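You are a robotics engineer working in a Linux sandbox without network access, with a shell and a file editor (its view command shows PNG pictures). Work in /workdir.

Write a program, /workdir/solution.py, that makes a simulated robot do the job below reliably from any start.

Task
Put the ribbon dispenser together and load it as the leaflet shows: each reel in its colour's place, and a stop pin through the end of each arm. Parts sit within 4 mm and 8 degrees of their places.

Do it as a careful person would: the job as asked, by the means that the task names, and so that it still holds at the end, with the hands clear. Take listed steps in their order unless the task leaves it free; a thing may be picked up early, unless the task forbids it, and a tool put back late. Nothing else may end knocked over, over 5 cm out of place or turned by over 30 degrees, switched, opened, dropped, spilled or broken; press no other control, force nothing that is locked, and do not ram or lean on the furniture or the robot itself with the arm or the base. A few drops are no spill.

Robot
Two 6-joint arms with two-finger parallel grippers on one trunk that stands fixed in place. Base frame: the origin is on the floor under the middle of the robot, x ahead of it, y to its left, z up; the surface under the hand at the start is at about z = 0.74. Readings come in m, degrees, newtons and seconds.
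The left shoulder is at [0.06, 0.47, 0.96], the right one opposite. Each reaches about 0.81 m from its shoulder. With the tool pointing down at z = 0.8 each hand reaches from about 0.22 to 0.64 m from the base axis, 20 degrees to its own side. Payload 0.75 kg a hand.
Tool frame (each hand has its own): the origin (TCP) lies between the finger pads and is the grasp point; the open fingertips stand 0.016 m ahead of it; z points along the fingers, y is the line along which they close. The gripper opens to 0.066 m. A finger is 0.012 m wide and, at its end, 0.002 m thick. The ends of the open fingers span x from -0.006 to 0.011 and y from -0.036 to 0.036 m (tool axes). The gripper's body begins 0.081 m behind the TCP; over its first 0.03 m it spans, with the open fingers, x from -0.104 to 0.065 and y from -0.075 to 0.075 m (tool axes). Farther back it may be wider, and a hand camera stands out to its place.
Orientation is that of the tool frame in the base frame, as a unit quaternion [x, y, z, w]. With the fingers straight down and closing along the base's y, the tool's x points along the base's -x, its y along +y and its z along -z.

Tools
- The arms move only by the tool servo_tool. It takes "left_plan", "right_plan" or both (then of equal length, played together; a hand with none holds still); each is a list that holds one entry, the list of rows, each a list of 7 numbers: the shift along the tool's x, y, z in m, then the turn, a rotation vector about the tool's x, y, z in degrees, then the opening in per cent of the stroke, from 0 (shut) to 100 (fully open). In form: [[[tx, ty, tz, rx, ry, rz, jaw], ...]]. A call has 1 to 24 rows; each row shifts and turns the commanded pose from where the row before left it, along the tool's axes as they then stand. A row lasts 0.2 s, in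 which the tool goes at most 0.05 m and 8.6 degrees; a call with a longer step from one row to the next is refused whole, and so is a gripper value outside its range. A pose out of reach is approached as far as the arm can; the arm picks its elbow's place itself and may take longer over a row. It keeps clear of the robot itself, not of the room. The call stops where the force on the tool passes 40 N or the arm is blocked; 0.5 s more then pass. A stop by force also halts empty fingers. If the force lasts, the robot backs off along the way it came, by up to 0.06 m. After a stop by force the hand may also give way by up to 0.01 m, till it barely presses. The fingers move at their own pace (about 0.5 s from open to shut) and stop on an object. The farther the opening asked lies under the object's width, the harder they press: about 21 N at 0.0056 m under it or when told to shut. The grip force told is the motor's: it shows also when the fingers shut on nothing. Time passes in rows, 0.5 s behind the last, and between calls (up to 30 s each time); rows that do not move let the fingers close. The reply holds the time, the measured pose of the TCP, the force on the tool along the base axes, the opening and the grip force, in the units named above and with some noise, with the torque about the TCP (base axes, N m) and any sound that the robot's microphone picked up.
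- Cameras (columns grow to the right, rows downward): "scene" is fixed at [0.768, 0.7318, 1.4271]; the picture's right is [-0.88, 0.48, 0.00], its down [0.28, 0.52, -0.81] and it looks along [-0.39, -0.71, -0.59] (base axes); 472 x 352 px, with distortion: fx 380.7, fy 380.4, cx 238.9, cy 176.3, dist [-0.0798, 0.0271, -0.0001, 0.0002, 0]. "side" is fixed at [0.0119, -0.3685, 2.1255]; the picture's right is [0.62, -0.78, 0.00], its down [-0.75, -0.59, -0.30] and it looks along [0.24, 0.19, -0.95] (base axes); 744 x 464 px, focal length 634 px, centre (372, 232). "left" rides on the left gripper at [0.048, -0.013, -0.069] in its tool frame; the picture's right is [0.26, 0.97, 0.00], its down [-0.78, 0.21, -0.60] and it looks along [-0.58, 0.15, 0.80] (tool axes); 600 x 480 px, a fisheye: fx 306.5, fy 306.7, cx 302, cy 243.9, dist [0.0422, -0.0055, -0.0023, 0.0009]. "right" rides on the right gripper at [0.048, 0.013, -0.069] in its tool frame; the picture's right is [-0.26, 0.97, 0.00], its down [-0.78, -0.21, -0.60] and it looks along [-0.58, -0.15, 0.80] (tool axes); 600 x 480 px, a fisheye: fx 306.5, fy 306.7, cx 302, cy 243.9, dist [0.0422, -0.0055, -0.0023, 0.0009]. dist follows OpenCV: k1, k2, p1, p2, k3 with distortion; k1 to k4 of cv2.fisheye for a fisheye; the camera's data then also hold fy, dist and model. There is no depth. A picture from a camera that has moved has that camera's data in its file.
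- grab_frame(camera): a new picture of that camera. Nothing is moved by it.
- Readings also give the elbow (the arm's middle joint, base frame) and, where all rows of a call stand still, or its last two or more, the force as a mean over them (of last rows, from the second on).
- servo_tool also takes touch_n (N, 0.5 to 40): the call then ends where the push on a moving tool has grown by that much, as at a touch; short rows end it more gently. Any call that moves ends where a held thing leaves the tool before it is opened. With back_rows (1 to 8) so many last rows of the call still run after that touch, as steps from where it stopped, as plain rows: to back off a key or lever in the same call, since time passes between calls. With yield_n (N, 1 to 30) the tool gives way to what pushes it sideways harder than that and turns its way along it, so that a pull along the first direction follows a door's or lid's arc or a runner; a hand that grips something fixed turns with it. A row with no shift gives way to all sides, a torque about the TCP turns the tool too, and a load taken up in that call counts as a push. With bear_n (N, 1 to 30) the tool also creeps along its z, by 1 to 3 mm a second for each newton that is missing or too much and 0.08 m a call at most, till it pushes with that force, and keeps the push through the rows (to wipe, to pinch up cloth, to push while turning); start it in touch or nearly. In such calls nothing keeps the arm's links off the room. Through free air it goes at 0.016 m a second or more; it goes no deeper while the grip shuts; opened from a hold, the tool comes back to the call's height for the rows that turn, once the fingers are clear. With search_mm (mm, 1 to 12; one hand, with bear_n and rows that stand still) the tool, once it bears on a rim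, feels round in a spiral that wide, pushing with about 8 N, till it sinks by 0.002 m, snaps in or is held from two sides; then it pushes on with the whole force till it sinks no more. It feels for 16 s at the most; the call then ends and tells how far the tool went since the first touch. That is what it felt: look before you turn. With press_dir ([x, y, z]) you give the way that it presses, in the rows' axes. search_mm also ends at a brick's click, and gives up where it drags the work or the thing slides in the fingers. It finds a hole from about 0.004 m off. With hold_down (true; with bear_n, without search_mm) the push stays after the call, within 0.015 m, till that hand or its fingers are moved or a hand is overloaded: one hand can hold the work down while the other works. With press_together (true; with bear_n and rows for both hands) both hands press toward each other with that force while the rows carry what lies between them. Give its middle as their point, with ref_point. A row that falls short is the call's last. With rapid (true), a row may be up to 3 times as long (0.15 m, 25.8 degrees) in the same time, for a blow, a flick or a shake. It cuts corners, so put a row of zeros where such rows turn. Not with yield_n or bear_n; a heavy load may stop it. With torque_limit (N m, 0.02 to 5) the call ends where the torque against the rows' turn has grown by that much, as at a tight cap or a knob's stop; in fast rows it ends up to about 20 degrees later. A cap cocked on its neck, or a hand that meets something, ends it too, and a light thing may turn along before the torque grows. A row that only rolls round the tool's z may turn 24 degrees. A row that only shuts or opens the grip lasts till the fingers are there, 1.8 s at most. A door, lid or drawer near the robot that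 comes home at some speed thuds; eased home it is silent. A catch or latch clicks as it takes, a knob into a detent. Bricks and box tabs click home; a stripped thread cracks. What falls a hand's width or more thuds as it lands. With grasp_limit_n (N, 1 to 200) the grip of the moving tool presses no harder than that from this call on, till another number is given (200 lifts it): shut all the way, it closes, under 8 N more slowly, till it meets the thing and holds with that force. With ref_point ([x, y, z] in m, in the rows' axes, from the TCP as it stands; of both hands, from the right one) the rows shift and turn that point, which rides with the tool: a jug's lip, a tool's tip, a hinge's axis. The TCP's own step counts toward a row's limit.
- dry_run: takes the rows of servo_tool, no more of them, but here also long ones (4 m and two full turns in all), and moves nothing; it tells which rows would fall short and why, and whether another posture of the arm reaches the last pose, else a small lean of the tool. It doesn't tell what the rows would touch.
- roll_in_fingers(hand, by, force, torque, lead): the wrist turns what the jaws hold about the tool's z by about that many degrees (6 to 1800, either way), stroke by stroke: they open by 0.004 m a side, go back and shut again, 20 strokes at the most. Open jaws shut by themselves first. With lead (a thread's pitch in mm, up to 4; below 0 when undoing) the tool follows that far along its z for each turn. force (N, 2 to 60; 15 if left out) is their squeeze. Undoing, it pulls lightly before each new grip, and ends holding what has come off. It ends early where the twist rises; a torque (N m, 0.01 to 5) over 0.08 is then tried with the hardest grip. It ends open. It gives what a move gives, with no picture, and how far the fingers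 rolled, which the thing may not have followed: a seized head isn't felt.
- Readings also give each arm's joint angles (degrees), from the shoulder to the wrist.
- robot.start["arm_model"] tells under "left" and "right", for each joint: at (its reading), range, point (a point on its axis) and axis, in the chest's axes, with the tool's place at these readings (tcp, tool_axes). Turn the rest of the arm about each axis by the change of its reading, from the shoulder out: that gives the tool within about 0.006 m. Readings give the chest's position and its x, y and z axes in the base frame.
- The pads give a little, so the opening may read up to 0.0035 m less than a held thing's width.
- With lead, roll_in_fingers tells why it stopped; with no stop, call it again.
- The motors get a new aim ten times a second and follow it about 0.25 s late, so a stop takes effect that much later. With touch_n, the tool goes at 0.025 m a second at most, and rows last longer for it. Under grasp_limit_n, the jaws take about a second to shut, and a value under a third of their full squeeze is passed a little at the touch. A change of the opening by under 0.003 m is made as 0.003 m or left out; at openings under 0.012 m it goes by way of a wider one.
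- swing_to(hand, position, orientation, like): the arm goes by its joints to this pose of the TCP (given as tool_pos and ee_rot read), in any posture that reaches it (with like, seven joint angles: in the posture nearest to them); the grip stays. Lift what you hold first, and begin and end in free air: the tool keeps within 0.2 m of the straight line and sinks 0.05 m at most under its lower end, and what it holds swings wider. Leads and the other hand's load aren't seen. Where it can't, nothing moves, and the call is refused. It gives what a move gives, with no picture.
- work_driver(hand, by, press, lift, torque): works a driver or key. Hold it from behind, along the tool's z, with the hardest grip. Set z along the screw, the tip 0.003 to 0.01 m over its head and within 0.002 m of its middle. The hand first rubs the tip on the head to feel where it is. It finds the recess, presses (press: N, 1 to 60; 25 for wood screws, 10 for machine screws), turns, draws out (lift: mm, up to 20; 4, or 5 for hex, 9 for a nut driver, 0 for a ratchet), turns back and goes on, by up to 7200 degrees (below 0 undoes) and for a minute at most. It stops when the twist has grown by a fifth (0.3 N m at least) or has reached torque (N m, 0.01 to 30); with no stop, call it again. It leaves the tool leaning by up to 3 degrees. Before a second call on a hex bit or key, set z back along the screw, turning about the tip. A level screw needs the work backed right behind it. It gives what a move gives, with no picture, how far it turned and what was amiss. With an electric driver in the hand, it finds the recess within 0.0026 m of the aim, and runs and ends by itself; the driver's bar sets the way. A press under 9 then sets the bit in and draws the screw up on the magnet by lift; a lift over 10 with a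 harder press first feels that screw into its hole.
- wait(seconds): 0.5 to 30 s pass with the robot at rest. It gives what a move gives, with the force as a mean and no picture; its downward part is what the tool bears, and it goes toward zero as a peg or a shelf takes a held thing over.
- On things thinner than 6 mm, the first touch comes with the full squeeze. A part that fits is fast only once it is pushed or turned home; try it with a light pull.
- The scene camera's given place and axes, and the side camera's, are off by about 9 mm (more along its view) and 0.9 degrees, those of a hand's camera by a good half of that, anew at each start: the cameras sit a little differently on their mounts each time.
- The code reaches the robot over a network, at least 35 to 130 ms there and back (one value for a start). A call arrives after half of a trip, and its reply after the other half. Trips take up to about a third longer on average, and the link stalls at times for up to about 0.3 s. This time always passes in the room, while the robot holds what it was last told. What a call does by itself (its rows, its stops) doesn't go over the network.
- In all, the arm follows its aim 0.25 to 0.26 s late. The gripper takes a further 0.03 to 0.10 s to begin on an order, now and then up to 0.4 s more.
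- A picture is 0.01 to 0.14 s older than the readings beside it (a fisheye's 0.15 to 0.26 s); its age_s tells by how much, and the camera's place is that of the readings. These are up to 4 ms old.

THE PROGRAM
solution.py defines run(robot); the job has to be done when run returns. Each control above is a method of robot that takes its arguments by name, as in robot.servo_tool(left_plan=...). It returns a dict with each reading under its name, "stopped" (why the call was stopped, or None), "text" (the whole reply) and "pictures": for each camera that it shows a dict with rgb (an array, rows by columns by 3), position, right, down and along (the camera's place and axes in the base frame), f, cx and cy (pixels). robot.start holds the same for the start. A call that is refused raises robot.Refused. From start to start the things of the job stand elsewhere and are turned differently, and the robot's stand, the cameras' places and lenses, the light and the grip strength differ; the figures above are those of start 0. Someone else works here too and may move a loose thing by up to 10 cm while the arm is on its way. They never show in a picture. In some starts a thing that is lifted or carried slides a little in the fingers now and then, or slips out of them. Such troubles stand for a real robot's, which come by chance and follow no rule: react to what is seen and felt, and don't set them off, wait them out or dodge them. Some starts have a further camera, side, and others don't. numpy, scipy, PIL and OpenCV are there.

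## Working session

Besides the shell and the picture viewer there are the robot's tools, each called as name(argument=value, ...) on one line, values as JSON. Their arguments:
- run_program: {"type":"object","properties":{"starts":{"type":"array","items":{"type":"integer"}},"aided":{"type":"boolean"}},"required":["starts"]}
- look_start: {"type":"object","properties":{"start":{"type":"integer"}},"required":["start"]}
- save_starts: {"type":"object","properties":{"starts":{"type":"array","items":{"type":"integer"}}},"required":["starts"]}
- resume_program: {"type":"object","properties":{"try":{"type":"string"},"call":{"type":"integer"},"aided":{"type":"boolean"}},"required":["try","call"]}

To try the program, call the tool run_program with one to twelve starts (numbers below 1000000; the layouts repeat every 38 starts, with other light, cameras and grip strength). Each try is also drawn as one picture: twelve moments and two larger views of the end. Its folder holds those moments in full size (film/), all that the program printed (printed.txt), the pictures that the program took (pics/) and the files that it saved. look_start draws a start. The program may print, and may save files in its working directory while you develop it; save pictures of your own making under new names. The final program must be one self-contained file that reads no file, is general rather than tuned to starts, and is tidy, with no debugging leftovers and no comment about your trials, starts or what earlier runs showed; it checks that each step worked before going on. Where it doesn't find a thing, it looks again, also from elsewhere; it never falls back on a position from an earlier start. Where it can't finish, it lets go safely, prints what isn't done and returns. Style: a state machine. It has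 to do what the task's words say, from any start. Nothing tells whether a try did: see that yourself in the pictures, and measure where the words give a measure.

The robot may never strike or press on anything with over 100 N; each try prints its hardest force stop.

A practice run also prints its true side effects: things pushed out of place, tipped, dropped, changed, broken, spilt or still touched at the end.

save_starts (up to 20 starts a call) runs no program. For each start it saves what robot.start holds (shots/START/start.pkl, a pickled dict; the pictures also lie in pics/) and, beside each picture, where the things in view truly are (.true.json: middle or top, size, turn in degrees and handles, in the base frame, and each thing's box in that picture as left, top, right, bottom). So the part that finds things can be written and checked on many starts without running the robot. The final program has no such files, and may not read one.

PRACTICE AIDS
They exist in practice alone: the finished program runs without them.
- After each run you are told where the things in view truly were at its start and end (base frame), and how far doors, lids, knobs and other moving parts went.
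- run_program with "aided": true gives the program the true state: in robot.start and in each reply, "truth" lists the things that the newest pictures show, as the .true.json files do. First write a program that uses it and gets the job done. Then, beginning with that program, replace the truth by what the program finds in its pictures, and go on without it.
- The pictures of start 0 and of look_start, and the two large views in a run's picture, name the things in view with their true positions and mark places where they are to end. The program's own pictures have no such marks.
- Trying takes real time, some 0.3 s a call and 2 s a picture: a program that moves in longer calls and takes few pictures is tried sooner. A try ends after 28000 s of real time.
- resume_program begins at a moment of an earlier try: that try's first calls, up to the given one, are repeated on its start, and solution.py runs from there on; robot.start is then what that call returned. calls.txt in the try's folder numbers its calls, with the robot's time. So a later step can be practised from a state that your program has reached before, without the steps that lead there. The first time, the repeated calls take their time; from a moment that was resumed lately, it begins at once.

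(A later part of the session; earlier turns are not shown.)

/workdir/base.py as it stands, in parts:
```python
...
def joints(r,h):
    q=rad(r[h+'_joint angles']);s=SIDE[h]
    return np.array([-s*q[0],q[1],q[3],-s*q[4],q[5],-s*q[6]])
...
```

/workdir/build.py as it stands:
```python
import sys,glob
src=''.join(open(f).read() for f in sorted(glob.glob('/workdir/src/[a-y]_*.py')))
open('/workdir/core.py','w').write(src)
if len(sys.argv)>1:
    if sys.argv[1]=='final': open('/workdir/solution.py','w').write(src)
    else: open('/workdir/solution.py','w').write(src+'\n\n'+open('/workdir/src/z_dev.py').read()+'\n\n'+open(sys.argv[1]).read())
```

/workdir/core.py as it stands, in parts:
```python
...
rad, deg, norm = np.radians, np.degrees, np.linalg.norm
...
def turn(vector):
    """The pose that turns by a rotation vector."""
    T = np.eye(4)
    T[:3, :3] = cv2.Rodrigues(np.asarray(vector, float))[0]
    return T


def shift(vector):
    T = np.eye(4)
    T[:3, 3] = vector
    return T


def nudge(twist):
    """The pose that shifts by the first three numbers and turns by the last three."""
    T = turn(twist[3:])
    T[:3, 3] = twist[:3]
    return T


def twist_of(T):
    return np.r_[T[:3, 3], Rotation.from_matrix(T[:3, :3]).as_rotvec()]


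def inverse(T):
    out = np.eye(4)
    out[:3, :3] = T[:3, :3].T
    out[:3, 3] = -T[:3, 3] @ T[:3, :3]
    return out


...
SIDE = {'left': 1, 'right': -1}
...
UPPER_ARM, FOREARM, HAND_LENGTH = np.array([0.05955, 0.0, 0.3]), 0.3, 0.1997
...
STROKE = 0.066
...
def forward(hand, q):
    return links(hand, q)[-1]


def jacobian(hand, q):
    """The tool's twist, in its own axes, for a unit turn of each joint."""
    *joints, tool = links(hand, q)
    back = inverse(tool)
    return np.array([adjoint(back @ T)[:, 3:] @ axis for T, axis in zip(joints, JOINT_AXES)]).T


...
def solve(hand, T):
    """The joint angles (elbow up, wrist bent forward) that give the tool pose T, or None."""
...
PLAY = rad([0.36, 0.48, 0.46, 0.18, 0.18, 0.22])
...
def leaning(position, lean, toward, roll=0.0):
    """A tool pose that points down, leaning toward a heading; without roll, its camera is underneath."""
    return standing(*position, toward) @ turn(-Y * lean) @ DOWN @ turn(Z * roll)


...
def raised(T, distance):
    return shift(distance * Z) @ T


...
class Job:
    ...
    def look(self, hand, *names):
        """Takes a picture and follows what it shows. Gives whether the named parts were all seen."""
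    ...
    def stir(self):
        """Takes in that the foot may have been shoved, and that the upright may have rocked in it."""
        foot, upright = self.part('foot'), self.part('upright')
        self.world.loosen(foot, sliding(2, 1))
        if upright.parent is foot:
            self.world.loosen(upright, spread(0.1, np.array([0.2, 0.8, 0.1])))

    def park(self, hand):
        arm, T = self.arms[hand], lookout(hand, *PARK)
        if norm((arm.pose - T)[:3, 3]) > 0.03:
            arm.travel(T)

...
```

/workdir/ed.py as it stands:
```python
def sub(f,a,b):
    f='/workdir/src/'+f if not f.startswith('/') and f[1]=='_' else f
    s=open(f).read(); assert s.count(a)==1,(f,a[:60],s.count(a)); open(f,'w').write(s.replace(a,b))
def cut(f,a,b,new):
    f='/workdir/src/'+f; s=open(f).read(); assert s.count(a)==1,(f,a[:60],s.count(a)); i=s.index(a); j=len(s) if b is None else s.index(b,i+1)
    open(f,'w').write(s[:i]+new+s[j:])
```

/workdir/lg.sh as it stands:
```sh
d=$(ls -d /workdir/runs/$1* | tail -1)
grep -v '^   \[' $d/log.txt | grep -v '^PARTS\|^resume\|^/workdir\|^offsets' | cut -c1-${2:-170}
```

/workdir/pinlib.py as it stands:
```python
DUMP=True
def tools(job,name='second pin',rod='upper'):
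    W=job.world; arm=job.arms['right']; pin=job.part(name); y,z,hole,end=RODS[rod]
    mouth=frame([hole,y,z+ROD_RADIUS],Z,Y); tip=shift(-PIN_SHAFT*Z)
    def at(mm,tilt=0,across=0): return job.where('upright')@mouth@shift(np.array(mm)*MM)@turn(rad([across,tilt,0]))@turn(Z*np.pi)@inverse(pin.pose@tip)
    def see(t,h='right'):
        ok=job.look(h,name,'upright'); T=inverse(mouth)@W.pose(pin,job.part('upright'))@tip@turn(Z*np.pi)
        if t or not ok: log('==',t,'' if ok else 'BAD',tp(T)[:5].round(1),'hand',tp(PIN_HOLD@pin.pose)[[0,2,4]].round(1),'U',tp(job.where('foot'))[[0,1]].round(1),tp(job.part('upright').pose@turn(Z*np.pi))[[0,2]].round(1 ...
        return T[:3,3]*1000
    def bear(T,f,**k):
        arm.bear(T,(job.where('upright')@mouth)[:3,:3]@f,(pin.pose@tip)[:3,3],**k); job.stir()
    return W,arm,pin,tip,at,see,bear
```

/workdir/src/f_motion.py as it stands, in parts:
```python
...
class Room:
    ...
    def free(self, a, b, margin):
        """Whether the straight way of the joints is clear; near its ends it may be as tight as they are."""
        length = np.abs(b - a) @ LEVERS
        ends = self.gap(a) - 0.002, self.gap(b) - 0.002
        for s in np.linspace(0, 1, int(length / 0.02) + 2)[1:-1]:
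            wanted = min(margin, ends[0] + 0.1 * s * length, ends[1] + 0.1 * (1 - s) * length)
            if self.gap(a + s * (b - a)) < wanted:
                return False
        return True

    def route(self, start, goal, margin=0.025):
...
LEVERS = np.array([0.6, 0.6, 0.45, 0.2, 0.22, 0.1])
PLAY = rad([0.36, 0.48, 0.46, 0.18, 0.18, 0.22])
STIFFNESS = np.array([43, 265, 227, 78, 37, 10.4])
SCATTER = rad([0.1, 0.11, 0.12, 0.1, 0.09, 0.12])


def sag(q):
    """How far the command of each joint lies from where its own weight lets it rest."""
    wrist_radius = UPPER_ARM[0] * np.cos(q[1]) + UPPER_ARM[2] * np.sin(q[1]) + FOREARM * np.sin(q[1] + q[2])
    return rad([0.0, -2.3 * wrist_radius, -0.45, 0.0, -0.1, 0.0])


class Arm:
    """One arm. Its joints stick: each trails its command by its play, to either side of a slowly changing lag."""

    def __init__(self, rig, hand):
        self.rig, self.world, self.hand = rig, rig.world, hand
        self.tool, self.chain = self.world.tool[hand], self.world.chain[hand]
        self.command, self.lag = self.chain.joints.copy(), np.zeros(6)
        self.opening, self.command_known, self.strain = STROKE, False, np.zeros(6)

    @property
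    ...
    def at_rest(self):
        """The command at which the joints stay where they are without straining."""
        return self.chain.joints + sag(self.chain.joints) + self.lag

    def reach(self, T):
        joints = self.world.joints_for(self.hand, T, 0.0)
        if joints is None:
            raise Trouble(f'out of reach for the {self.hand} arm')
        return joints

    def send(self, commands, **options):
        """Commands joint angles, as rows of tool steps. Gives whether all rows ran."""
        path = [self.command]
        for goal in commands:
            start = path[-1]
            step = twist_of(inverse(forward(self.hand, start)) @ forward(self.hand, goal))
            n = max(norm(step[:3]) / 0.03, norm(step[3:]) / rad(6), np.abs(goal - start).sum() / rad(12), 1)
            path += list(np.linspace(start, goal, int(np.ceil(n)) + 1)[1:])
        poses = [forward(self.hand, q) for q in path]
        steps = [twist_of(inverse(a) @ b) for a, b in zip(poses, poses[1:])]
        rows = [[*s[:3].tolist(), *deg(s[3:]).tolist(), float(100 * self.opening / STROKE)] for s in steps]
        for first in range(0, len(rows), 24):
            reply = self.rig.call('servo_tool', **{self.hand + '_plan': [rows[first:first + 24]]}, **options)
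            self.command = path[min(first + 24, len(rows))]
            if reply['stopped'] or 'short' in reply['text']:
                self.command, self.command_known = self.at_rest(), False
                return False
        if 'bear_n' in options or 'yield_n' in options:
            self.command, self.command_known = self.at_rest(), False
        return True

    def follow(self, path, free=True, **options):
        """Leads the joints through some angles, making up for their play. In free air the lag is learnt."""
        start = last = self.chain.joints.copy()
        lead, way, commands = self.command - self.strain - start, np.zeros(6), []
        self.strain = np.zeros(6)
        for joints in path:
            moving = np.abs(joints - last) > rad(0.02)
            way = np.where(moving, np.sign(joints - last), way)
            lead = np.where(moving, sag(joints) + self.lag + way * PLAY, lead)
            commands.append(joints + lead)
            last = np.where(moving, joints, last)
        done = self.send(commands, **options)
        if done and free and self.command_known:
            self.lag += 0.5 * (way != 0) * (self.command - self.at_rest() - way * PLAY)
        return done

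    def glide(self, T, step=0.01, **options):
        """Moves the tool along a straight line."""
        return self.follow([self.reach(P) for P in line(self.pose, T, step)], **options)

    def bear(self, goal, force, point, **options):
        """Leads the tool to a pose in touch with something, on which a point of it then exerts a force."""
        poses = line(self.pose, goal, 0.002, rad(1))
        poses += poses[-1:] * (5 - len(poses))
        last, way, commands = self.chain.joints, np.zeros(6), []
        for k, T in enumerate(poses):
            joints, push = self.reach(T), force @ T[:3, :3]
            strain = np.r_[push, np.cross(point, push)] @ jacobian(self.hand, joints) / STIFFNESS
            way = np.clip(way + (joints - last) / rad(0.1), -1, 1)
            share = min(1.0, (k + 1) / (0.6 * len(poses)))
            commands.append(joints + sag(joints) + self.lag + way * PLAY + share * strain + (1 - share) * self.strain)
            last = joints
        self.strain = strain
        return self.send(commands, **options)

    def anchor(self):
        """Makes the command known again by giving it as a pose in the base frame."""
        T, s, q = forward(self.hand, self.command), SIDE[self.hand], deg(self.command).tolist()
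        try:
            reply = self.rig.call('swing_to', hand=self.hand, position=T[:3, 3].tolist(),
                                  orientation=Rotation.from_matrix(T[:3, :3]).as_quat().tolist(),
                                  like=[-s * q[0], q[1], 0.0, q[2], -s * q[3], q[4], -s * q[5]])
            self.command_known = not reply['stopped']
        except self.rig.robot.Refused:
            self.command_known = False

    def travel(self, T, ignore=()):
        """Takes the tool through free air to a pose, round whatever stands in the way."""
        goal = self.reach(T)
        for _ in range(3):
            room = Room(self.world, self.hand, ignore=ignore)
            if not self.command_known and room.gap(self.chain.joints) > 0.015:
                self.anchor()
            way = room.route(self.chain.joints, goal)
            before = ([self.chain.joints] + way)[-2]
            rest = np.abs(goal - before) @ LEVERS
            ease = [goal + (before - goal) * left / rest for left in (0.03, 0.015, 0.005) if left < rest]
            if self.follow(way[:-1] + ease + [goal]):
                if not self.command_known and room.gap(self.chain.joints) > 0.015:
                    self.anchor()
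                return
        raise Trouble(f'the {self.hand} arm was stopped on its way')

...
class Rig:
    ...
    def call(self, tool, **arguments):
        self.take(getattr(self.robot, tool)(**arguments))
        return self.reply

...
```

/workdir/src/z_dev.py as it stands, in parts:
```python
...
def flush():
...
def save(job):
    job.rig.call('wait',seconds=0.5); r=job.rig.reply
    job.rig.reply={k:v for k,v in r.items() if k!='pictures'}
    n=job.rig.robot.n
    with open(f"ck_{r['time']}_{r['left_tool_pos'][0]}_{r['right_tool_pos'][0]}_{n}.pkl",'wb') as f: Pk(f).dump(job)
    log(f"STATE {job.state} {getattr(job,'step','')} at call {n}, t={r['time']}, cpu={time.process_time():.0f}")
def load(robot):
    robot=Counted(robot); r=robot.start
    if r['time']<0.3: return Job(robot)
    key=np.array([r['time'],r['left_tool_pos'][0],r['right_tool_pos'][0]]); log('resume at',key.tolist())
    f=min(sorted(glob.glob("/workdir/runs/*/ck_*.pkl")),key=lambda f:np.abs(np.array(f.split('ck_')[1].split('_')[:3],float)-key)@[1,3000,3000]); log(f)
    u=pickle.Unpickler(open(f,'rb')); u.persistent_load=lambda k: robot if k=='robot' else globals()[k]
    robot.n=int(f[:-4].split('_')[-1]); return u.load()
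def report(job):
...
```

```bash
cd /workdir && python3 - <<'E'
import pickle,glob
from core import *
np.set_printoptions(suppress=True,linewidth=200,precision=2)
D,lag=pickle.load(open(glob.glob('runs/025*/D.pkl')[0],'rb'))
for m,goal,cmd,q,w,tip in D:
    t=twist_of(inverse(forward('right',goal))@forward('right',q))
    print(m.ljust(6),deg(q-goal),np.r_[t[:3]*1000,deg(t[3:])])
E
```

```text
glide  [-0.06 -0.35  0.12  0.14 -0.07 -0.15] [-1.01 -0.15 -2.53  0.2  -0.28 -0.1 ]
glide  [-0.13 -0.44  0.18  0.33 -0.14 -0.3 ] [-1.27 -0.41 -3.2   0.25 -0.47 -0.09]
glide  [ 0.01 -0.39  0.1   0.17 -0.2  -0.25] [-2.01 -0.16 -2.77  0.32 -0.4  -0.27]
glide  [ 0.06 -0.57  0.43 -0.04 -0.55  0.12] [-1.34 -0.02 -2.77  0.58 -0.31  0.  ]
glide  [-0.06 -0.49  0.18  0.06 -0.31  0.07] [-1.4  -0.85 -3.39  0.5  -0.36  0.06]
glide  [-0.08 -0.15 -0.24  0.33  0.28 -0.21] [-1.82 -0.25 -2.38 -0.06 -0.36 -0.09]
glide  [-0.07 -0.43  0.3   0.47 -0.36 -0.52] [-1.63 -0.04 -2.47  0.27 -0.59 -0.25]
glide  [ 0.02 -0.2  -0.02  0.08 -0.02 -0.23] [-1.31 -0.02 -1.68  0.14 -0.2  -0.28]
glide  [-0.09 -0.41  0.17  0.39 -0.21 -0.39] [-1.71 -0.29 -2.91  0.26 -0.53 -0.18]
glide  [ 0.02 -0.3  -0.02  0.17  0.   -0.03] [-1.92  0.09 -2.48  0.16 -0.32 -0.06]
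swing  [-0.14  0.22  0.09  0.01  0.05 -0.2 ] [ 2.26 -0.23  1.76 -0.22  0.2   0.03]
swing  [-0.08  0.32 -0.1  -0.25  0.16  0.03] [ 2.26 -0.57  1.95 -0.17  0.39  0.05]
swing  [-0.08  0.22  0.03 -0.16  0.03  0.11] [ 2.08 -0.38  1.69 -0.12  0.29  0.18]
swing  [-0.21  0.4  -0.17 -0.03  0.29 -0.16] [ 2.68 -0.92  1.96 -0.33  0.3   0.09]
swing  [-0.16  0.32 -0.13 -0.26  0.14  0.25] [ 2.6  -1.3   1.63 -0.09  0.38  0.32]
swing  [-0.15  0.47 -0.31 -0.03  0.48 -0.22] [ 2.17 -0.42  2.18 -0.47  0.34 -0.05]
swing  [-0.19  0.37 -0.16 -0.07  0.07 -0.06] [ 2.23 -1.47  1.9  -0.11  0.22  0.14]
swing  [-0.21  0.22  0.1   0.01 -0.02 -0.14] [ 2.66 -0.88  1.62 -0.13  0.18  0.16]
swing  [-0.34  0.37 -0.17  0.04  0.31 -0.27] [ 3.12 -1.65  1.35 -0.29  0.23  0.13]
swing  [-0.31  0.34 -0.21  0.05  0.42 -0.2 ] [ 2.74 -1.24  1.09 -0.36  0.23  0.15]
slow   [-0.22  0.33 -0.24  0.03  0.36 -0.3 ] [ 1.99 -0.97  1.16 -0.31  0.2  -0.06]
slow   [-0.35  0.08  0.05  0.14  0.15 -0.2 ] [ 2.6  -1.35 -0.08 -0.14  0.05  0.24]
slow   [-0.32  0.17 -0.16  0.01  0.55  0.11] [ 2.64 -0.85 -0.14 -0.37  0.25  0.41]
slow   [-0.33  0.16 -0.29 -0.    0.59 -0.05] [ 2.06 -1.32 -0.77 -0.3   0.19  0.2 ]
slow   [-0.36  0.14 -0.34 -0.06  0.59  0.01] [ 2.13 -1.84 -1.24 -0.2   0.2   0.24]
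slow   [-0.36 -0.11 -0.12  0.04  0.5  -0.05] [ 1.73 -1.28 -2.4  -0.14  0.05  0.22]
slow   [-0.3  -0.01 -0.41 -0.09  0.86  0.  ] [ 1.15 -0.97 -2.62 -0.3   0.2   0.08]
slow   [-0.39 -0.1  -0.34  0.    0.69  0.1 ] [ 1.2  -1.78 -3.3  -0.13  0.04  0.31]
slow   [-0.38  0.   -0.61 -0.12  1.    0.21] [ 0.99 -1.88 -3.51 -0.25  0.17  0.28]
slow   [-0.48 -0.14 -0.44  0.05  0.91  0.05] [ 1.34 -2.03 -4.23 -0.21  0.03  0.32]
fast   [-0.5  -0.09 -0.72 -0.21  1.2   0.23] [ 1.32 -2.61 -5.02 -0.2   0.21  0.3 ]
fast   [-0.51  0.06 -0.89 -0.13  1.42  0.18] [ 1.32 -2.5  -4.53 -0.4   0.24  0.29]
fast   [-0.45 -0.   -0.93 -0.25  1.35  0.32] [ 0.72 -2.67 -5.02 -0.24  0.24  0.28]
fast   [-0.54  0.09 -1.06 -0.18  1.59  0.4 ] [ 1.12 -2.88 -5.07 -0.41  0.27  0.46]
fast   [-0.5  -0.05 -0.93 -0.18  1.47  0.19] [ 0.85 -2.54 -5.56 -0.33  0.21  0.22]
fast   [-0.52  0.   -0.92 -0.11  1.34  0.13] [ 0.83 -2.9  -5.12 -0.28  0.14  0.24]
fast   [-0.45  0.08 -1.21 -0.36  1.61  0.39] [ 0.25 -3.   -5.5  -0.3   0.31  0.22]
fast   [-0.49 -0.1  -0.74 -0.21  1.24  0.36] [ 1.21 -2.5  -5.15 -0.21  0.22  0.4 ]
fast   [-0.52 -0.08 -0.7  -0.12  1.01  0.38] [ 1.03 -3.17 -4.93 -0.07  0.07  0.52]
fast   [-0.46 -0.13 -0.85 -0.4   1.32  0.42] [ 0.93 -2.8  -5.82 -0.11  0.3   0.29]
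dith   [-0.37 -0.03 -0.58 -0.27  1.04  0.15] [ 1.41 -1.81 -3.67 -0.22  0.3   0.13]
dith   [-0.48 -0.04 -0.5  -0.31  0.86  0.33] [ 2.31 -2.81 -3.65 -0.05  0.3   0.41]
dith   [-0.61 -0.   -0.64 -0.17  0.94  0.2 ] [ 2.28 -3.73 -4.27 -0.05  0.17  0.44]
dith   [-0.53  0.11 -0.62 -0.06  1.22  0.04] [ 2.51 -2.09 -3.08 -0.47  0.29  0.32]
dith   [-0.52  0.16 -0.82 -0.09  1.06  0.21] [ 1.53 -3.3  -3.47 -0.21  0.15  0.41]
dith   [-0.72  0.01 -0.66 -0.07  1.05  0.14] [ 2.8  -4.   -4.58 -0.14  0.14  0.53]
dith   [-0.65  0.09 -0.81 -0.11  0.92  0.12] [ 1.91 -4.63 -4.33  0.02  0.07  0.4 ]
dith   [-0.7   0.09 -0.9  -0.13  1.2   0.14] [ 2.14 -4.43 -4.87 -0.14  0.15  0.43]
dith   [-0.73  0.18 -0.84 -0.1   1.2   0.06] [ 2.99 -4.24 -3.91 -0.25  0.22  0.44]
dith   [-0.76  0.04 -0.92 -0.05  1.26  0.04] [ 2.09 -4.61 -5.49 -0.14  0.08  0.4 ]
```

```bash
cd /workdir && python3 - <<'E'
from ed import *
cut('f_motion.py','''        poses = [forward(self.hand, q) for q in path]
''','''        if 'bear_n' in options''','''        for first in range(1, len(path), 24):
            rows = [self.row(forward(self.hand, q)) for q in path[first:first + 24]]
            reply = self.rig.call('servo_tool', **{self.hand + '_plan': [rows]}, **options)
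            self.command = path[first + len(rows) - 1]
            if reply['stopped'] or 'short' in reply['text']:
                self.relax()
                return False
''')
sub('f_motion.py','''        if 'bear_n' in options or 'yield_n' in options:
            self.command, self.command_known = self.at_rest(), False
        return True
''','''        return True
''')
sub('f_motion.py','''    def send(self, commands, **options):
''','''    def relax(self):
        """Takes in that the robot has given up its command and rests where it is."""
        self.command, self.command_known, self.strain = self.at_rest(), False, np.zeros(6)
        self.aim = forward(self.hand, self.command)

    def row(self, T):
        """The row that takes the commanded pose to T, in the round numbers that the robot works with."""
        step = twist_of(inverse(self.aim) @ T)
        way, spin = step[:3].round(4), deg(step[3:]).round(1)
        self.aim = self.aim @ nudge(np.r_[way, rad(spin)])
        return [*way.tolist(), *spin.tolist(), round(100 * self.opening / STROKE, 1)]

    def send(self, commands, **options):
''')
sub('f_motion.py','''        self.command, self.lag = self.chain.joints.copy(), np.zeros(6)
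        self.opening, self.command_known, self.strain = STROKE, False, np.zeros(6)
''','''        self.opening, self.lag = STROKE, np.zeros(6)
        self.relax()
''')
cut('f_motion.py','''        T, s, q = forward(self.hand, self.command), SIDE''','''    def travel''','''        T, s, q = forward(self.hand, self.command), SIDE[self.hand], deg(self.command).tolist()
        position, quaternion = T[:3, 3].round(4), Rotation.from_matrix(T[:3, :3]).as_quat().round(3)
        try:
            reply = self.rig.call('swing_to', hand=self.hand, position=position.tolist(), orientation=quaternion.tolist(),
                                  like=[-s * q[0], q[1], 0.0, q[2], -s * q[3], q[4], -s * q[5]])
        except self.rig.robot.Refused:
            return
        self.aim = shift(position) @ turn(Rotation.from_quat(quaternion).as_rotvec())
        self.command_known = not reply['stopped']

''')
sub('z_dev.py','''return u.load()''','''job=u.load()
    for a in job.arms.values():
        if not hasattr(a,'aim'): a.aim=forward(a.hand,a.command); a.command_known=False
    return job''')
E
cat > exp.py <<'E'
def run(robot):
    job=load(robot); W=job.world; rng=np.random.default_rng(1); D=[]
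    job.park('right'); job.park('left')
    for hand in ('right','left'):
        arm=job.arms[hand]; s=SIDE[hand]
        for x,y,lean,toward in ((0.39,0.07,25,-90),(0.39,-0.07,30,-90),(0.30,0.1,60,-90),(0.3,0.35,0,0),(0.55,0.25,25,-30)):
            T=leaning([x,s*y,0.93],rad(lean),s*rad(toward)); arm.travel(T); arm.anchor(); base=arm.reach(T); last=np.zeros(3)
            for k in range(14):
                p=rng.uniform(-1,1,3)*0.012; c=solve(hand,shift(p)@forward(hand,base)@turn(rng.uniform(-1,1,3)*rad(1.0))); c=c+sag(c)
                n=int(rng.choice([2,4,8])); q0=arm.chain.joints.copy(); c0=arm.command.copy()
                arm.send(list(np.linspace(c0,c,n+1)[1:])); D.append((hand,(x,y),n,c0,c,q0,arm.chain.joints.copy()))
        job.park(hand)
    pickle.dump(D,open('D.pkl','wb'))
E
python3 build.py exp.py
```

```text
(no output)
```

run_program(starts=[18,4])

```text
start 18: the program ran to its end; ended at 288 s after 170 calls; force stops 0; side effects: none; picture: runs/026_start18/film.png
truly, at the start (base frame, m): dispenser foot middle [0.444, 0.004, 0.754], turned 179.0 degrees; dispenser upright middle [0.499, 0.347, 0.81], turned -86.0 degrees; ribbon reel middle [0.383, 0.425, 0.77], turned -86.0 degrees; ribbon reel middle [0.299, -0.362, 0.77], turned -92.0 degrees; ribbon reel middle [0.292, 0.33, 0.77], turned 30.0 degrees; ribbon reel middle [0.383, -0.365, 0.77], turned -92.0 degrees; ribbon reel middle [0.312, 0.247, 0.77], turned -86.0 degrees; ribbon reel middle [0.306, -0.19, 0.77], turned -92.0 degrees; ribbon reel middle [0.299, 0.418, 0.77], turned -86.0 degrees; ribbon reel middle [0.396, 0.253, 0.77], turned -86.0 degrees; ribbon reel middle [0.46, -0.298, 0.77], turned 72.0 degrees; ribbon reel middle [0.39, -0.194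, 0.77], turned -92.0 degrees; stop pin middle [0.528, -0.21, 0.761], turned -92.0 degrees; stop pin middle [0.526, -0.26, 0.761], turned -92.0 degrees; stop pin middle [0.525, -0.31, 0.761], turned -92.0 degrees; stop pin middle [0.523, -0.36, 0.761], turned -92.0 degrees
truly, at the end (base frame, m): dispenser foot middle [0.444, 0.004, 0.754], turned 179.0 degrees; dispenser upright middle [0.499, 0.347, 0.81], turned -86.0 degrees; ribbon reel middle [0.383, 0.425, 0.77], turned -86.0 degrees; ribbon reel middle [0.299, -0.362, 0.77], turned -92.0 degrees; ribbon reel middle [0.292, 0.33, 0.77], turned 30.0 degrees; ribbon reel middle [0.383, -0.365, 0.77], turned -92.0 degrees; ribbon reel middle [0.312, 0.247, 0.77], turned -86.0 degrees; ribbon reel middle [0.306, -0.19, 0.77], turned -92.0 degrees; ribbon reel middle [0.299, 0.418, 0.77], turned -86.0 degrees; ribbon reel middle [0.396, 0.253, 0.77], turned -86.0 degrees; ribbon reel middle [0.46, -0.298, 0.77], turned 72.0 degrees; ribbon reel middle [0.39, -0.194, 0.77], turned -92.0 degrees; stop pin middle [0.528, -0.21, 0.761], turned -92.0 degrees; stop pin middle [0.526, -0.26, 0.761], turned -92.0 degrees; stop pin middle [0.525, -0.31, 0.761], turned -92.0 degrees; stop pin middle [0.523, -0.36, 0.761], turned -92.0 degrees

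start 4: the program ran to its end; ended at 281 s after 170 calls; force stops 0; side effects: none; picture: runs/026_start4/film.png
truly, at the start (base frame, m): dispenser foot middle [0.489, -0.058, 0.754], turned -10.0 degrees; dispenser upright middle [0.541, 0.263, 0.81], turned -87.0 degrees; ribbon reel middle [0.426, 0.344, 0.77], turned -87.0 degrees; ribbon reel middle [0.364, -0.463, 0.77], turned -91.0 degrees; ribbon reel middle [0.347, 0.253, 0.77], turned -87.0 degrees; ribbon reel middle [0.448, -0.464, 0.77], turned -91.0 degrees; ribbon reel middle [0.351, 0.167, 0.77], turned -87.0 degrees; ribbon reel middle [0.368, -0.291, 0.77], turned -91.0 degrees; ribbon reel middle [0.342, 0.339, 0.77], turned -87.0 degrees; ribbon reel middle [0.435, 0.172, 0.77], turned -87.0 degrees; ribbon reel middle [0.422, -0.377, 0.77], turned 64.0 degrees; ribbon reel middle [0.452, -0.292, 0.77], turned -91.0 degrees; stop pin middle [0.591, -0.307, 0.761], turned -91.0 degrees; stop pin middle [0.59, -0.357, 0.761], turned -91.0 degrees; stop pin middle [0.589, -0.407, 0.761], turned -91.0 degrees; stop pin middle [0.587, -0.456, 0.761], turned -91.0 degrees
truly, at the end (base frame, m): dispenser foot middle [0.489, -0.058, 0.754], turned -10.0 degrees; dispenser upright middle [0.541, 0.263, 0.81], turned -87.0 degrees; ribbon reel middle [0.426, 0.344, 0.77], turned -87.0 degrees; ribbon reel middle [0.364, -0.463, 0.77], turned -91.0 degrees; ribbon reel middle [0.347, 0.253, 0.77], turned -87.0 degrees; ribbon reel middle [0.448, -0.464, 0.77], turned -91.0 degrees; ribbon reel middle [0.351, 0.167, 0.77], turned -87.0 degrees; ribbon reel middle [0.368, -0.291, 0.77], turned -91.0 degrees; ribbon reel middle [0.342, 0.339, 0.77], turned -87.0 degrees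; ribbon reel middle [0.435, 0.172, 0.77], turned -87.0 degrees; ribbon reel middle [0.422, -0.377, 0.77], turned 64.0 degrees; ribbon reel middle [0.452, -0.292, 0.77], turned -91.0 degrees; stop pin middle [0.591, -0.307, 0.761], turned -91.0 degrees; stop pin middle [0.59, -0.357, 0.761], turned -91.0 degrees; stop pin middle [0.589, -0.407, 0.761], turned -91.0 degrees; stop pin middle [0.587, -0.456, 0.761], turned -91.0 degrees
```

```bash
cd /workdir && cat > t23.py <<'E'
import pickle,glob,sys
from core import *
from scipy.optimize import least_squares
np.set_printoptions(suppress=True,linewidth=200,precision=2)
def pred(p,d):
    hand,_,n,c0,c,q0,q1=d; play,lag=rad(p[:6]),rad(p[6:12]); m=c-sag(q1)-lag
    return np.clip(q0,m-play,m+play)
def res(p,D):
    out=[]
    for d in D:
        e=pred(p,d)-d[6]; t=jacobian(d[0],d[6])@e; out.append(np.r_[t[:3]*1000,deg(t[3:])*2,deg(e)*0.5])
    return np.array(out)
for f in sorted(glob.glob('runs/026*/D.pkl')):
    A=pickle.load(open(f,'rb'))
    for hand in SIDE:
        D=[d for d in A if d[0]==hand]
        r=least_squares(lambda p:res(p,D).ravel(),np.r_[deg(PLAY),np.zeros(6)],loss='soft_l1',f_scale=0.5); R=res(r.x,D)
        print(f[9:17],hand,'play',r.x[:6],'lag',r.x[6:],'sd',R.std(0)[:6])
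        for k in dict.fromkeys(d[1] for d in D):
            E=[d for d in D if d[1]==k]
            q=least_squares(lambda p:np.r_[res(p,E).ravel(),(p-r.x)*1.5],r.x,loss='soft_l1',f_scale=0.5)
            print('    ',k,deg(E[0][6]).round(0)[1:5],'play',q.x[:6],'lag',q.x[6:],'sd',res(q.x,E).std(0)[:3])
E
python3 t23.py
```

```text
start18/ left play [0.23 0.74 0.44 0.21 0.13 0.39] lag [-0.01 -0.16 -0.13 -0.09  0.13 -0.04] sd [0.78 0.69 1.09 0.33 0.49 0.32]
     (0.39, 0.07) [ 22.  87. -22.  54.] play [0.22 0.73 0.42 0.12 0.1  0.4 ] lag [ 0.03 -0.1  -0.14 -0.24  0.1   0.07] sd [0.49 0.32 0.49]
     (0.39, -0.07) [ 45.  51. -19.  61.] play [0.2  0.82 0.35 0.24 0.07 0.42] lag [-0.05 -0.13 -0.27 -0.09  0.12 -0.14] sd [0.63 0.74 0.76]
     (0.3, 0.1) [  9. 126. -92.  41.] play [0.22 0.59 0.4  0.14 0.08 0.32] lag [ 0.03 -0.02 -0.03 -0.34  0.4   0.12] sd [0.37 0.55 0.44]
     (0.3, 0.35) [-10. 128.  -1.  62.] play [0.26 0.43 0.45 0.19 0.16 0.4 ] lag [ 0.02 -0.04  0.01 -0.07  0.06 -0.01] sd [0.36 0.41 0.44]
     (0.55, 0.25) [22. 89. -4. 45.] play [0.24 0.76 0.48 0.17 0.1  0.35] lag [-0.01 -0.14 -0.14  0.02 -0.   -0.07] sd [0.56 0.56 0.69]
start18/ right play [0.32 0.72 0.46 0.12 0.1  0.23] lag [ 0.03 -0.13 -0.14  0.05  0.1   0.14] sd [1.   0.69 1.03 0.37 0.44 0.41]
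     (0.39, 0.07) [24. 86. 22. 53.] play [0.27 0.7  0.48 0.14 0.05 0.28] lag [ 0.05 -0.08 -0.17  0.11  0.02  0.13] sd [0.83 0.35 0.79]
     (0.39, -0.07) [44. 56. 21. 58.] play [0.33 0.83 0.44 0.13 0.07 0.3 ] lag [-0.04 -0.05 -0.36  0.26  0.16  0.06] sd [0.53 0.58 0.23]
     (0.3, 0.1) [ 10. 128.  96.  40.] play [0.33 0.58 0.39 0.06 0.12 0.08] lag [ 0.04 -0.12  0.06  0.38  0.24 -0.05] sd [0.47 0.59 0.39]
     (0.3, 0.35) [ -9. 128.  -1.  62.] play [0.34 0.42 0.44 0.11 0.09 0.21] lag [-0.02  0.02  0.   -0.02  0.03  0.05] sd [0.58 0.39 0.4 ]
     (0.55, 0.25) [25. 85.  4. 45.] play [0.35 0.72 0.48 0.06 0.07 0.2 ] lag [ 0.04 -0.11 -0.19  0.04  0.04  0.07] sd [0.98 0.46 0.38]
start4/D left play [0.24 0.73 0.52 0.16 0.12 0.28] lag [-0.02 -0.16 -0.15 -0.05  0.14 -0.12] sd [1.05 0.76 1.23 0.31 0.51 0.29]
     (0.39, 0.07) [ 22.  87. -22.  54.] play [0.22 0.75 0.53 0.09 0.14 0.21] lag [ 0.03 -0.09 -0.15 -0.14  0.1  -0.06] sd [0.64 0.7  0.58]
     (0.39, -0.07) [ 45.  51. -19.  61.] play [0.21 0.9  0.57 0.24 0.11 0.36] lag [-0.01 -0.15 -0.27 -0.16  0.12 -0.13] sd [1.05 0.8  0.95]
     (0.3, 0.1) [  9. 127. -93.  41.] play [0.27 0.58 0.51 0.11 0.14 0.21] lag [-0.04 -0.11 -0.08 -0.19  0.26 -0.06] sd [0.62 0.4  0.3 ]
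     (0.3, 0.35) [-10. 128.  -1.  62.] play [0.25 0.4  0.54 0.15 0.16 0.25] lag [-0.02  0.05 -0.07  0.02  0.13 -0.07] sd [0.52 0.62 0.35]
     (0.55, 0.25) [22. 88. -4. 45.] play [0.26 0.67 0.46 0.11 0.04 0.28] lag [-0.   -0.12 -0.15 -0.06 -0.04 -0.09] sd [0.52 0.78 0.4 ]
start4/D right play [0.31 0.69 0.49 0.11 0.14 0.31] lag [ 0.02 -0.1  -0.13  0.05  0.05  0.11] sd [0.87 0.64 1.12 0.31 0.45 0.38]
     (0.39, 0.07) [24. 86. 22. 53.] play [0.34 0.73 0.59 0.15 0.17 0.33] lag [ 0.01 -0.11 -0.17  0.06  0.05  0.11] sd [0.55 0.51 0.47]
     (0.39, -0.07) [44. 56. 21. 58.] play [0.27 0.92 0.65 0.07 0.22 0.3 ] lag [ 0.01 -0.12 -0.15  0.14 -0.07 -0.01] sd [0.85 0.57 0.82]
     (0.3, 0.1) [ 10. 128.  96.  40.] play [0.32 0.54 0.46 0.13 0.13 0.23] lag [-0.04 -0.14 -0.03  0.16  0.3   0.11] sd [0.46 0.37 0.37]
     (0.3, 0.35) [ -9. 128.  -1.  62.] play [0.36 0.44 0.55 0.09 0.11 0.36] lag [0.01 0.07 0.02 0.04 0.02 0.07] sd [0.64 0.52 0.57]
     (0.55, 0.25) [25. 85.  4. 45.] play [0.32 0.71 0.51 0.1  0.13 0.36] lag [-0.02 -0.04 -0.16  0.18 -0.04 -0.02] sd [0.36 0.39 0.45]
```

```bash
cd /workdir && python3 - <<'E'
from ed import *
cut('f_motion.py','PLAY = rad','class Arm','''STIFFNESS = np.array([43, 265, 227, 78, 37, 10.4])
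SCATTER = rad([0.06, 0.08, 0.1, 0.1, 0.09, 0.12])


def wrist_radius(q):
    return UPPER_ARM[0] * np.cos(q[1]) + UPPER_ARM[2] * np.sin(q[1]) + FOREARM * np.sin(q[1] + q[2])


def sag(q):
    """How far the command of each joint lies from where the arm's weight lets it rest."""
    return rad([0.0, -2.52 * wrist_radius(q), -0.18 - 0.9 * wrist_radius(q), 0.0, 0.0, 0.0])


def play(hand, q):
    """How far the command of each joint has to lead it before its friction lets it move."""
    return rad([0.28 - 0.045 * SIDE[hand], 1.6 * wrist_radius(q), 0.48, 0.13, 0.12, 0.3])


''')
s=open('src/f_motion.py').read()
s=s.replace('sag(joints) + self.lag + way * PLAY, lead','sag(joints) + self.lag + way * play(self.hand, joints), lead')
s=s.replace('self.lag += 0.5 * (way != 0) * (self.command - self.at_rest() - way * PLAY)','self.lag += 0.4 * (way != 0) * (self.command - self.at_rest() - way * play(self.hand, last))')
s=s.replace('''            commands.append(joints + sag(joints) + self.lag + way * PLAY + share * strain + (1 - share) * self.strain)
''','''            lead = sag(joints) + self.lag + way * play(self.hand, joints)
            commands.append(joints + lead + share * strain + (1 - share) * self.strain)
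''')
assert 'PLAY' not in s
open('src/f_motion.py','w').write(s)
sub('z_dev.py',"a.command_known=False","a.command_known=False; a.lag*=0")
E
cat pinlib.py - > exp.py <<'E'
def run(robot):
    job=load(robot); W,arm,pin,tip,at,see,bear=tools(job)
    job.look('right','second pin'); job.park('left')
    arm.travel(at([5,0,25],0)); see('high'); arm.glide(at([0,0,10],0)); see('hover'); job.state='x'; save(job)
    c=np.zeros(3)
    for k in range(14):
        arm.glide(at(c+[0,0,-3],0),step=0.0025,free=False); job.stir(); p=see('touch')
        if p[2]>-1.5: c[:2]-=0.5*p[:2]
        if k==13: break
        arm.glide(raised(arm.pose,0.009-p[2]/1000),step=0.003); job.stir(); see('')
    if p[2]<-1.5:
        save(job)
        bear(at([0,0,-8],0),[0,0,-2]); see('in')
        bear(at([0,0,-14],0),[0,0,-2]); see('in')
        bear(at([0,0,-14],0),[0,0,-8]); see('pushed')
    flush()
E
python3 build.py exp.py
```

```text
(no output)
```

resume_program(try="020_start18", call=249)

```text
start 18: the program ran to its end; ended at 542 s after 104 calls; force stops 0; side effects: rr pin0 is still touched; picture: runs/027_start18/film.png
truly, at the start (base frame, m): dispenser foot middle [0.444, 0.004, 0.754], turned 179.0 degrees; dispenser upright middle [0.499, 0.347, 0.81], turned -86.0 degrees; ribbon reel middle [0.383, 0.425, 0.77], turned -86.0 degrees; ribbon reel middle [0.299, -0.362, 0.77], turned -92.0 degrees; ribbon reel middle [0.292, 0.33, 0.77], turned 30.0 degrees; ribbon reel middle [0.383, -0.365, 0.77], turned -92.0 degrees; ribbon reel middle [0.312, 0.247, 0.77], turned -86.0 degrees; ribbon reel middle [0.306, -0.19, 0.77], turned -92.0 degrees; ribbon reel middle [0.299, 0.418, 0.77], turned -86.0 degrees; ribbon reel middle [0.396, 0.253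, 0.77], turned -86.0 degrees; ribbon reel middle [0.46, -0.298, 0.77], turned 72.0 degrees; ribbon reel middle [0.39, -0.194, 0.77], turned -92.0 degrees; stop pin middle [0.528, -0.21, 0.761], turned -92.0 degrees; stop pin middle [0.526, -0.26, 0.761], turned -92.0 degrees; stop pin middle [0.525, -0.31, 0.761], turned -92.0 degrees; stop pin middle [0.523, -0.36, 0.761], turned -92.0 degrees
truly, at the end (base frame, m): dispenser foot middle [0.351, 0.005, 0.754], turned 95.0 degrees; dispenser upright middle [0.351, 0.003, 0.814], turned -85.0 degrees; ribbon reel middle [0.383, 0.425, 0.77], turned -86.0 degrees; ribbon reel middle [0.298, -0.363, 0.77], turned -92.0 degrees; ribbon reel middle [0.292, 0.33, 0.77], turned 30.0 degrees; ribbon reel middle [0.382, -0.366, 0.77], turned -92.0 degrees; ribbon reel middle [0.312, 0.247, 0.77], turned -86.0 degrees; ribbon reel middle [0.305, -0.191, 0.77], turned -92.0 degrees; ribbon reel middle [0.399, 0.027, 0.856], turned -175.0 degrees; ribbon reel middle [0.397, 0.053, 0.857], turned -175.0 degrees; ribbon reel middle [0.403, -0.016, 0.855], turned -5.0 degrees; ribbon reel middle [0.405, -0.041, 0.854], turned 4.0 degrees; stop pin middle [0.407, -0.062, 0.862], turned -66.0 degrees; stop pin middle [0.522, -0.36, 0.761], turned -92.0 degrees; reel and pin board middle [0.419, -0.281, 0.749], turned -92.0 degrees; reel board middle [0.423, 0.342, 0.749], turned -86.0 degrees
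```

```bash
cd /workdir && ./lg.sh 027 | grep '==\|STATE'; tail -4 runs/027*/log.txt | cut -c1-200
```

```text
== high  [ 5.9 -0.  27.1 -0.1 -0. ] hand [ 2.1  1.9 -0.3] U [344.6   4.2] [ 0.1 -0. ] [ 0.  -0.2] F [ 2.36  1.87 -2.15]
== hover  [ 0.2 -0.   8.9  0.   0.2] hand [ 2.1  1.9 -0.4] U [344.7   4.3] [ 0.1 -0. ] [ 0.  -0.2] F [0.29 0.21 2.07]
STATE x 5 at call 262, t=426.0, cpu=3
== touch  [-0.3  0.  -3.6 -0.   0.3] hand [ 2.   2.  -0.4] U [344.4   4.1] [ 0.2 -0. ] [-0.  -0.2] F [1.13 0.6  2.22]
== touch  [-0.4 -0.  -3.3 -0.1 -0.1] hand [ 1.9  2.1 -0.8] U [344.5   3.9] [ 0.4 -0.1] [-0.1 -0.2] F [0.87 0.55 2.12]
== touch  [-0.1  0.2 -3.1 -0.1  0.1] hand [ 1.8  2.3 -0.9] U [344.5   4. ] [ 0.4 -0.2] [ 0.  -0.2] F [0.16 0.82 2.28]
== touch  [-0.3 -0.1 -3.6  0.2 -0. ] hand [ 1.9  2.1 -0.7] U [344.5   4. ] [ 0.6 -0.2] [ 0.1 -0.2] F [ 0.32 -0.73  1.71]
== touch  [-0.4 -0.  -3.4 -0.1  0.2] hand [ 1.9  2.1 -0.7] U [344.4   4.1] [ 0.6 -0.2] [ 0.1 -0.2] F [0.25 0.65 2.09]
== touch  [-0.2 -0.1 -3.1 -0.1 -0. ] hand [ 2.   2.  -0.7] U [344.3   4.3] [ 0.7 -0.2] [ 0.1 -0.2] F [0.79 0.27 2.25]
== touch  [-0.4  0.1 -2.8 -0.1 -0.1] hand [ 2.   2.  -0.7] U [344.4   4.2] [ 0.7 -0.2] [ 0.1 -0.3] F [0.22 0.78 2.19]
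== touch  [-0.4 -0.  -3.1 -0.3  0.1] hand [ 2.   2.  -0.6] U [344.4   4.2] [ 0.7 -0.2] [ 0.  -0.2] F [0.54 0.77 2.21]
== touch  [-0.3 -0.1 -3.2 -0.2  0.1] hand [ 2.   2.  -0.6] U [344.4   4.3] [ 0.7 -0.2] [-0.  -0.3] F [1.26 0.48 2.14]
== touch  [-0.1 -0.1 -3.2 -0.2 -0.8] hand [ 1.8  2.1 -0.7] U [344.3   3.7] [ 0.7 -0.2] [-0.8 -0.4] F [-0.29 -0.33  2.82]
== touch  [-0.6 -0.7 -0.2 -0.1  0.1] hand [ 1.8  2.2 -0.7] U [344.2   4.3] [ 0.7 -0.2] [-0.1 -0.4] F [-0.26 -2.08  6.72]
== touch  [-0.5 -0.1 -3.6 -0.2 -0.2] hand [ 1.8  2.2 -0.7] U [344.2   4.2] [ 0.8 -0.2] [ 0.1 -0.3] F [0.64 0.43 2.49]
== touch  [-0.1 -0.1 -3.9 -0.2  0. ] hand [ 1.8  2.2 -0.6] U [344.    4.3] [ 0.8 -0.2] [-0.1 -0.3] F [-0.07  0.7   2.18]
== touch  [-0.2 -0.1 -3.2 -0.2  0. ] hand [ 1.8  2.1 -0.6] U [344.2   4.3] [ 0.7 -0.2] [ 0.  -0.2] F [1.11 0.16 2.22]
STATE x 5 at call 344, t=531.2, cpu=30
== in  [ -0.2  -0.1 -10.5  -0.   -0. ] hand [ 1.8  2.2 -0.6] U [343.9   4.2] [ 0.7 -0.1] [-0.1 -0.2] F [1.19 0.59 2.49]
== in  [ -0.3  -0.1 -13.1   0.   -1.4] hand [ 1.8  2.2 -0.6] U [344.    3.7] [ 0.6 -0.1] [-1.5 -0.2] F [-0.91 -2.17  4.4 ]
== pushed  [ -0.2  -0.2 -13.3  -0.    0.1] hand [ 1.8  2.2 -0.7] U [343.9   3.3] [ 0.5 -0.1] [-1.8 -0.2] F [4.55 4.65 3.39]
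  view 350 r second pin:0.92/14/0 upright:0.76/27/4 upright:0.76/27/4 upright:0.76/27/4 foot:0.72/8/1 brown:0.86/7/0
   [351] 540.6 servo r n=5  p=[0.4063, -0.0634, 0.8819] F=[4.0, 4.3, 4.4] w=0.0108  
== pushed  [ -0.2  -0.2 -13.3  -0.    0.1] hand [ 1.8  2.2 -0.7] U [343.9   3.3] [ 0.5 -0.1] [-1.8 -0.2] F [4.55 4.65 3.39]
  view 353 r second pin:0.97/14/0 upright:0.90/25/1 upright:0.90/25/1 upright:0.90/25/1 foot:0.86/8/1 brown:0.91/7/0
```

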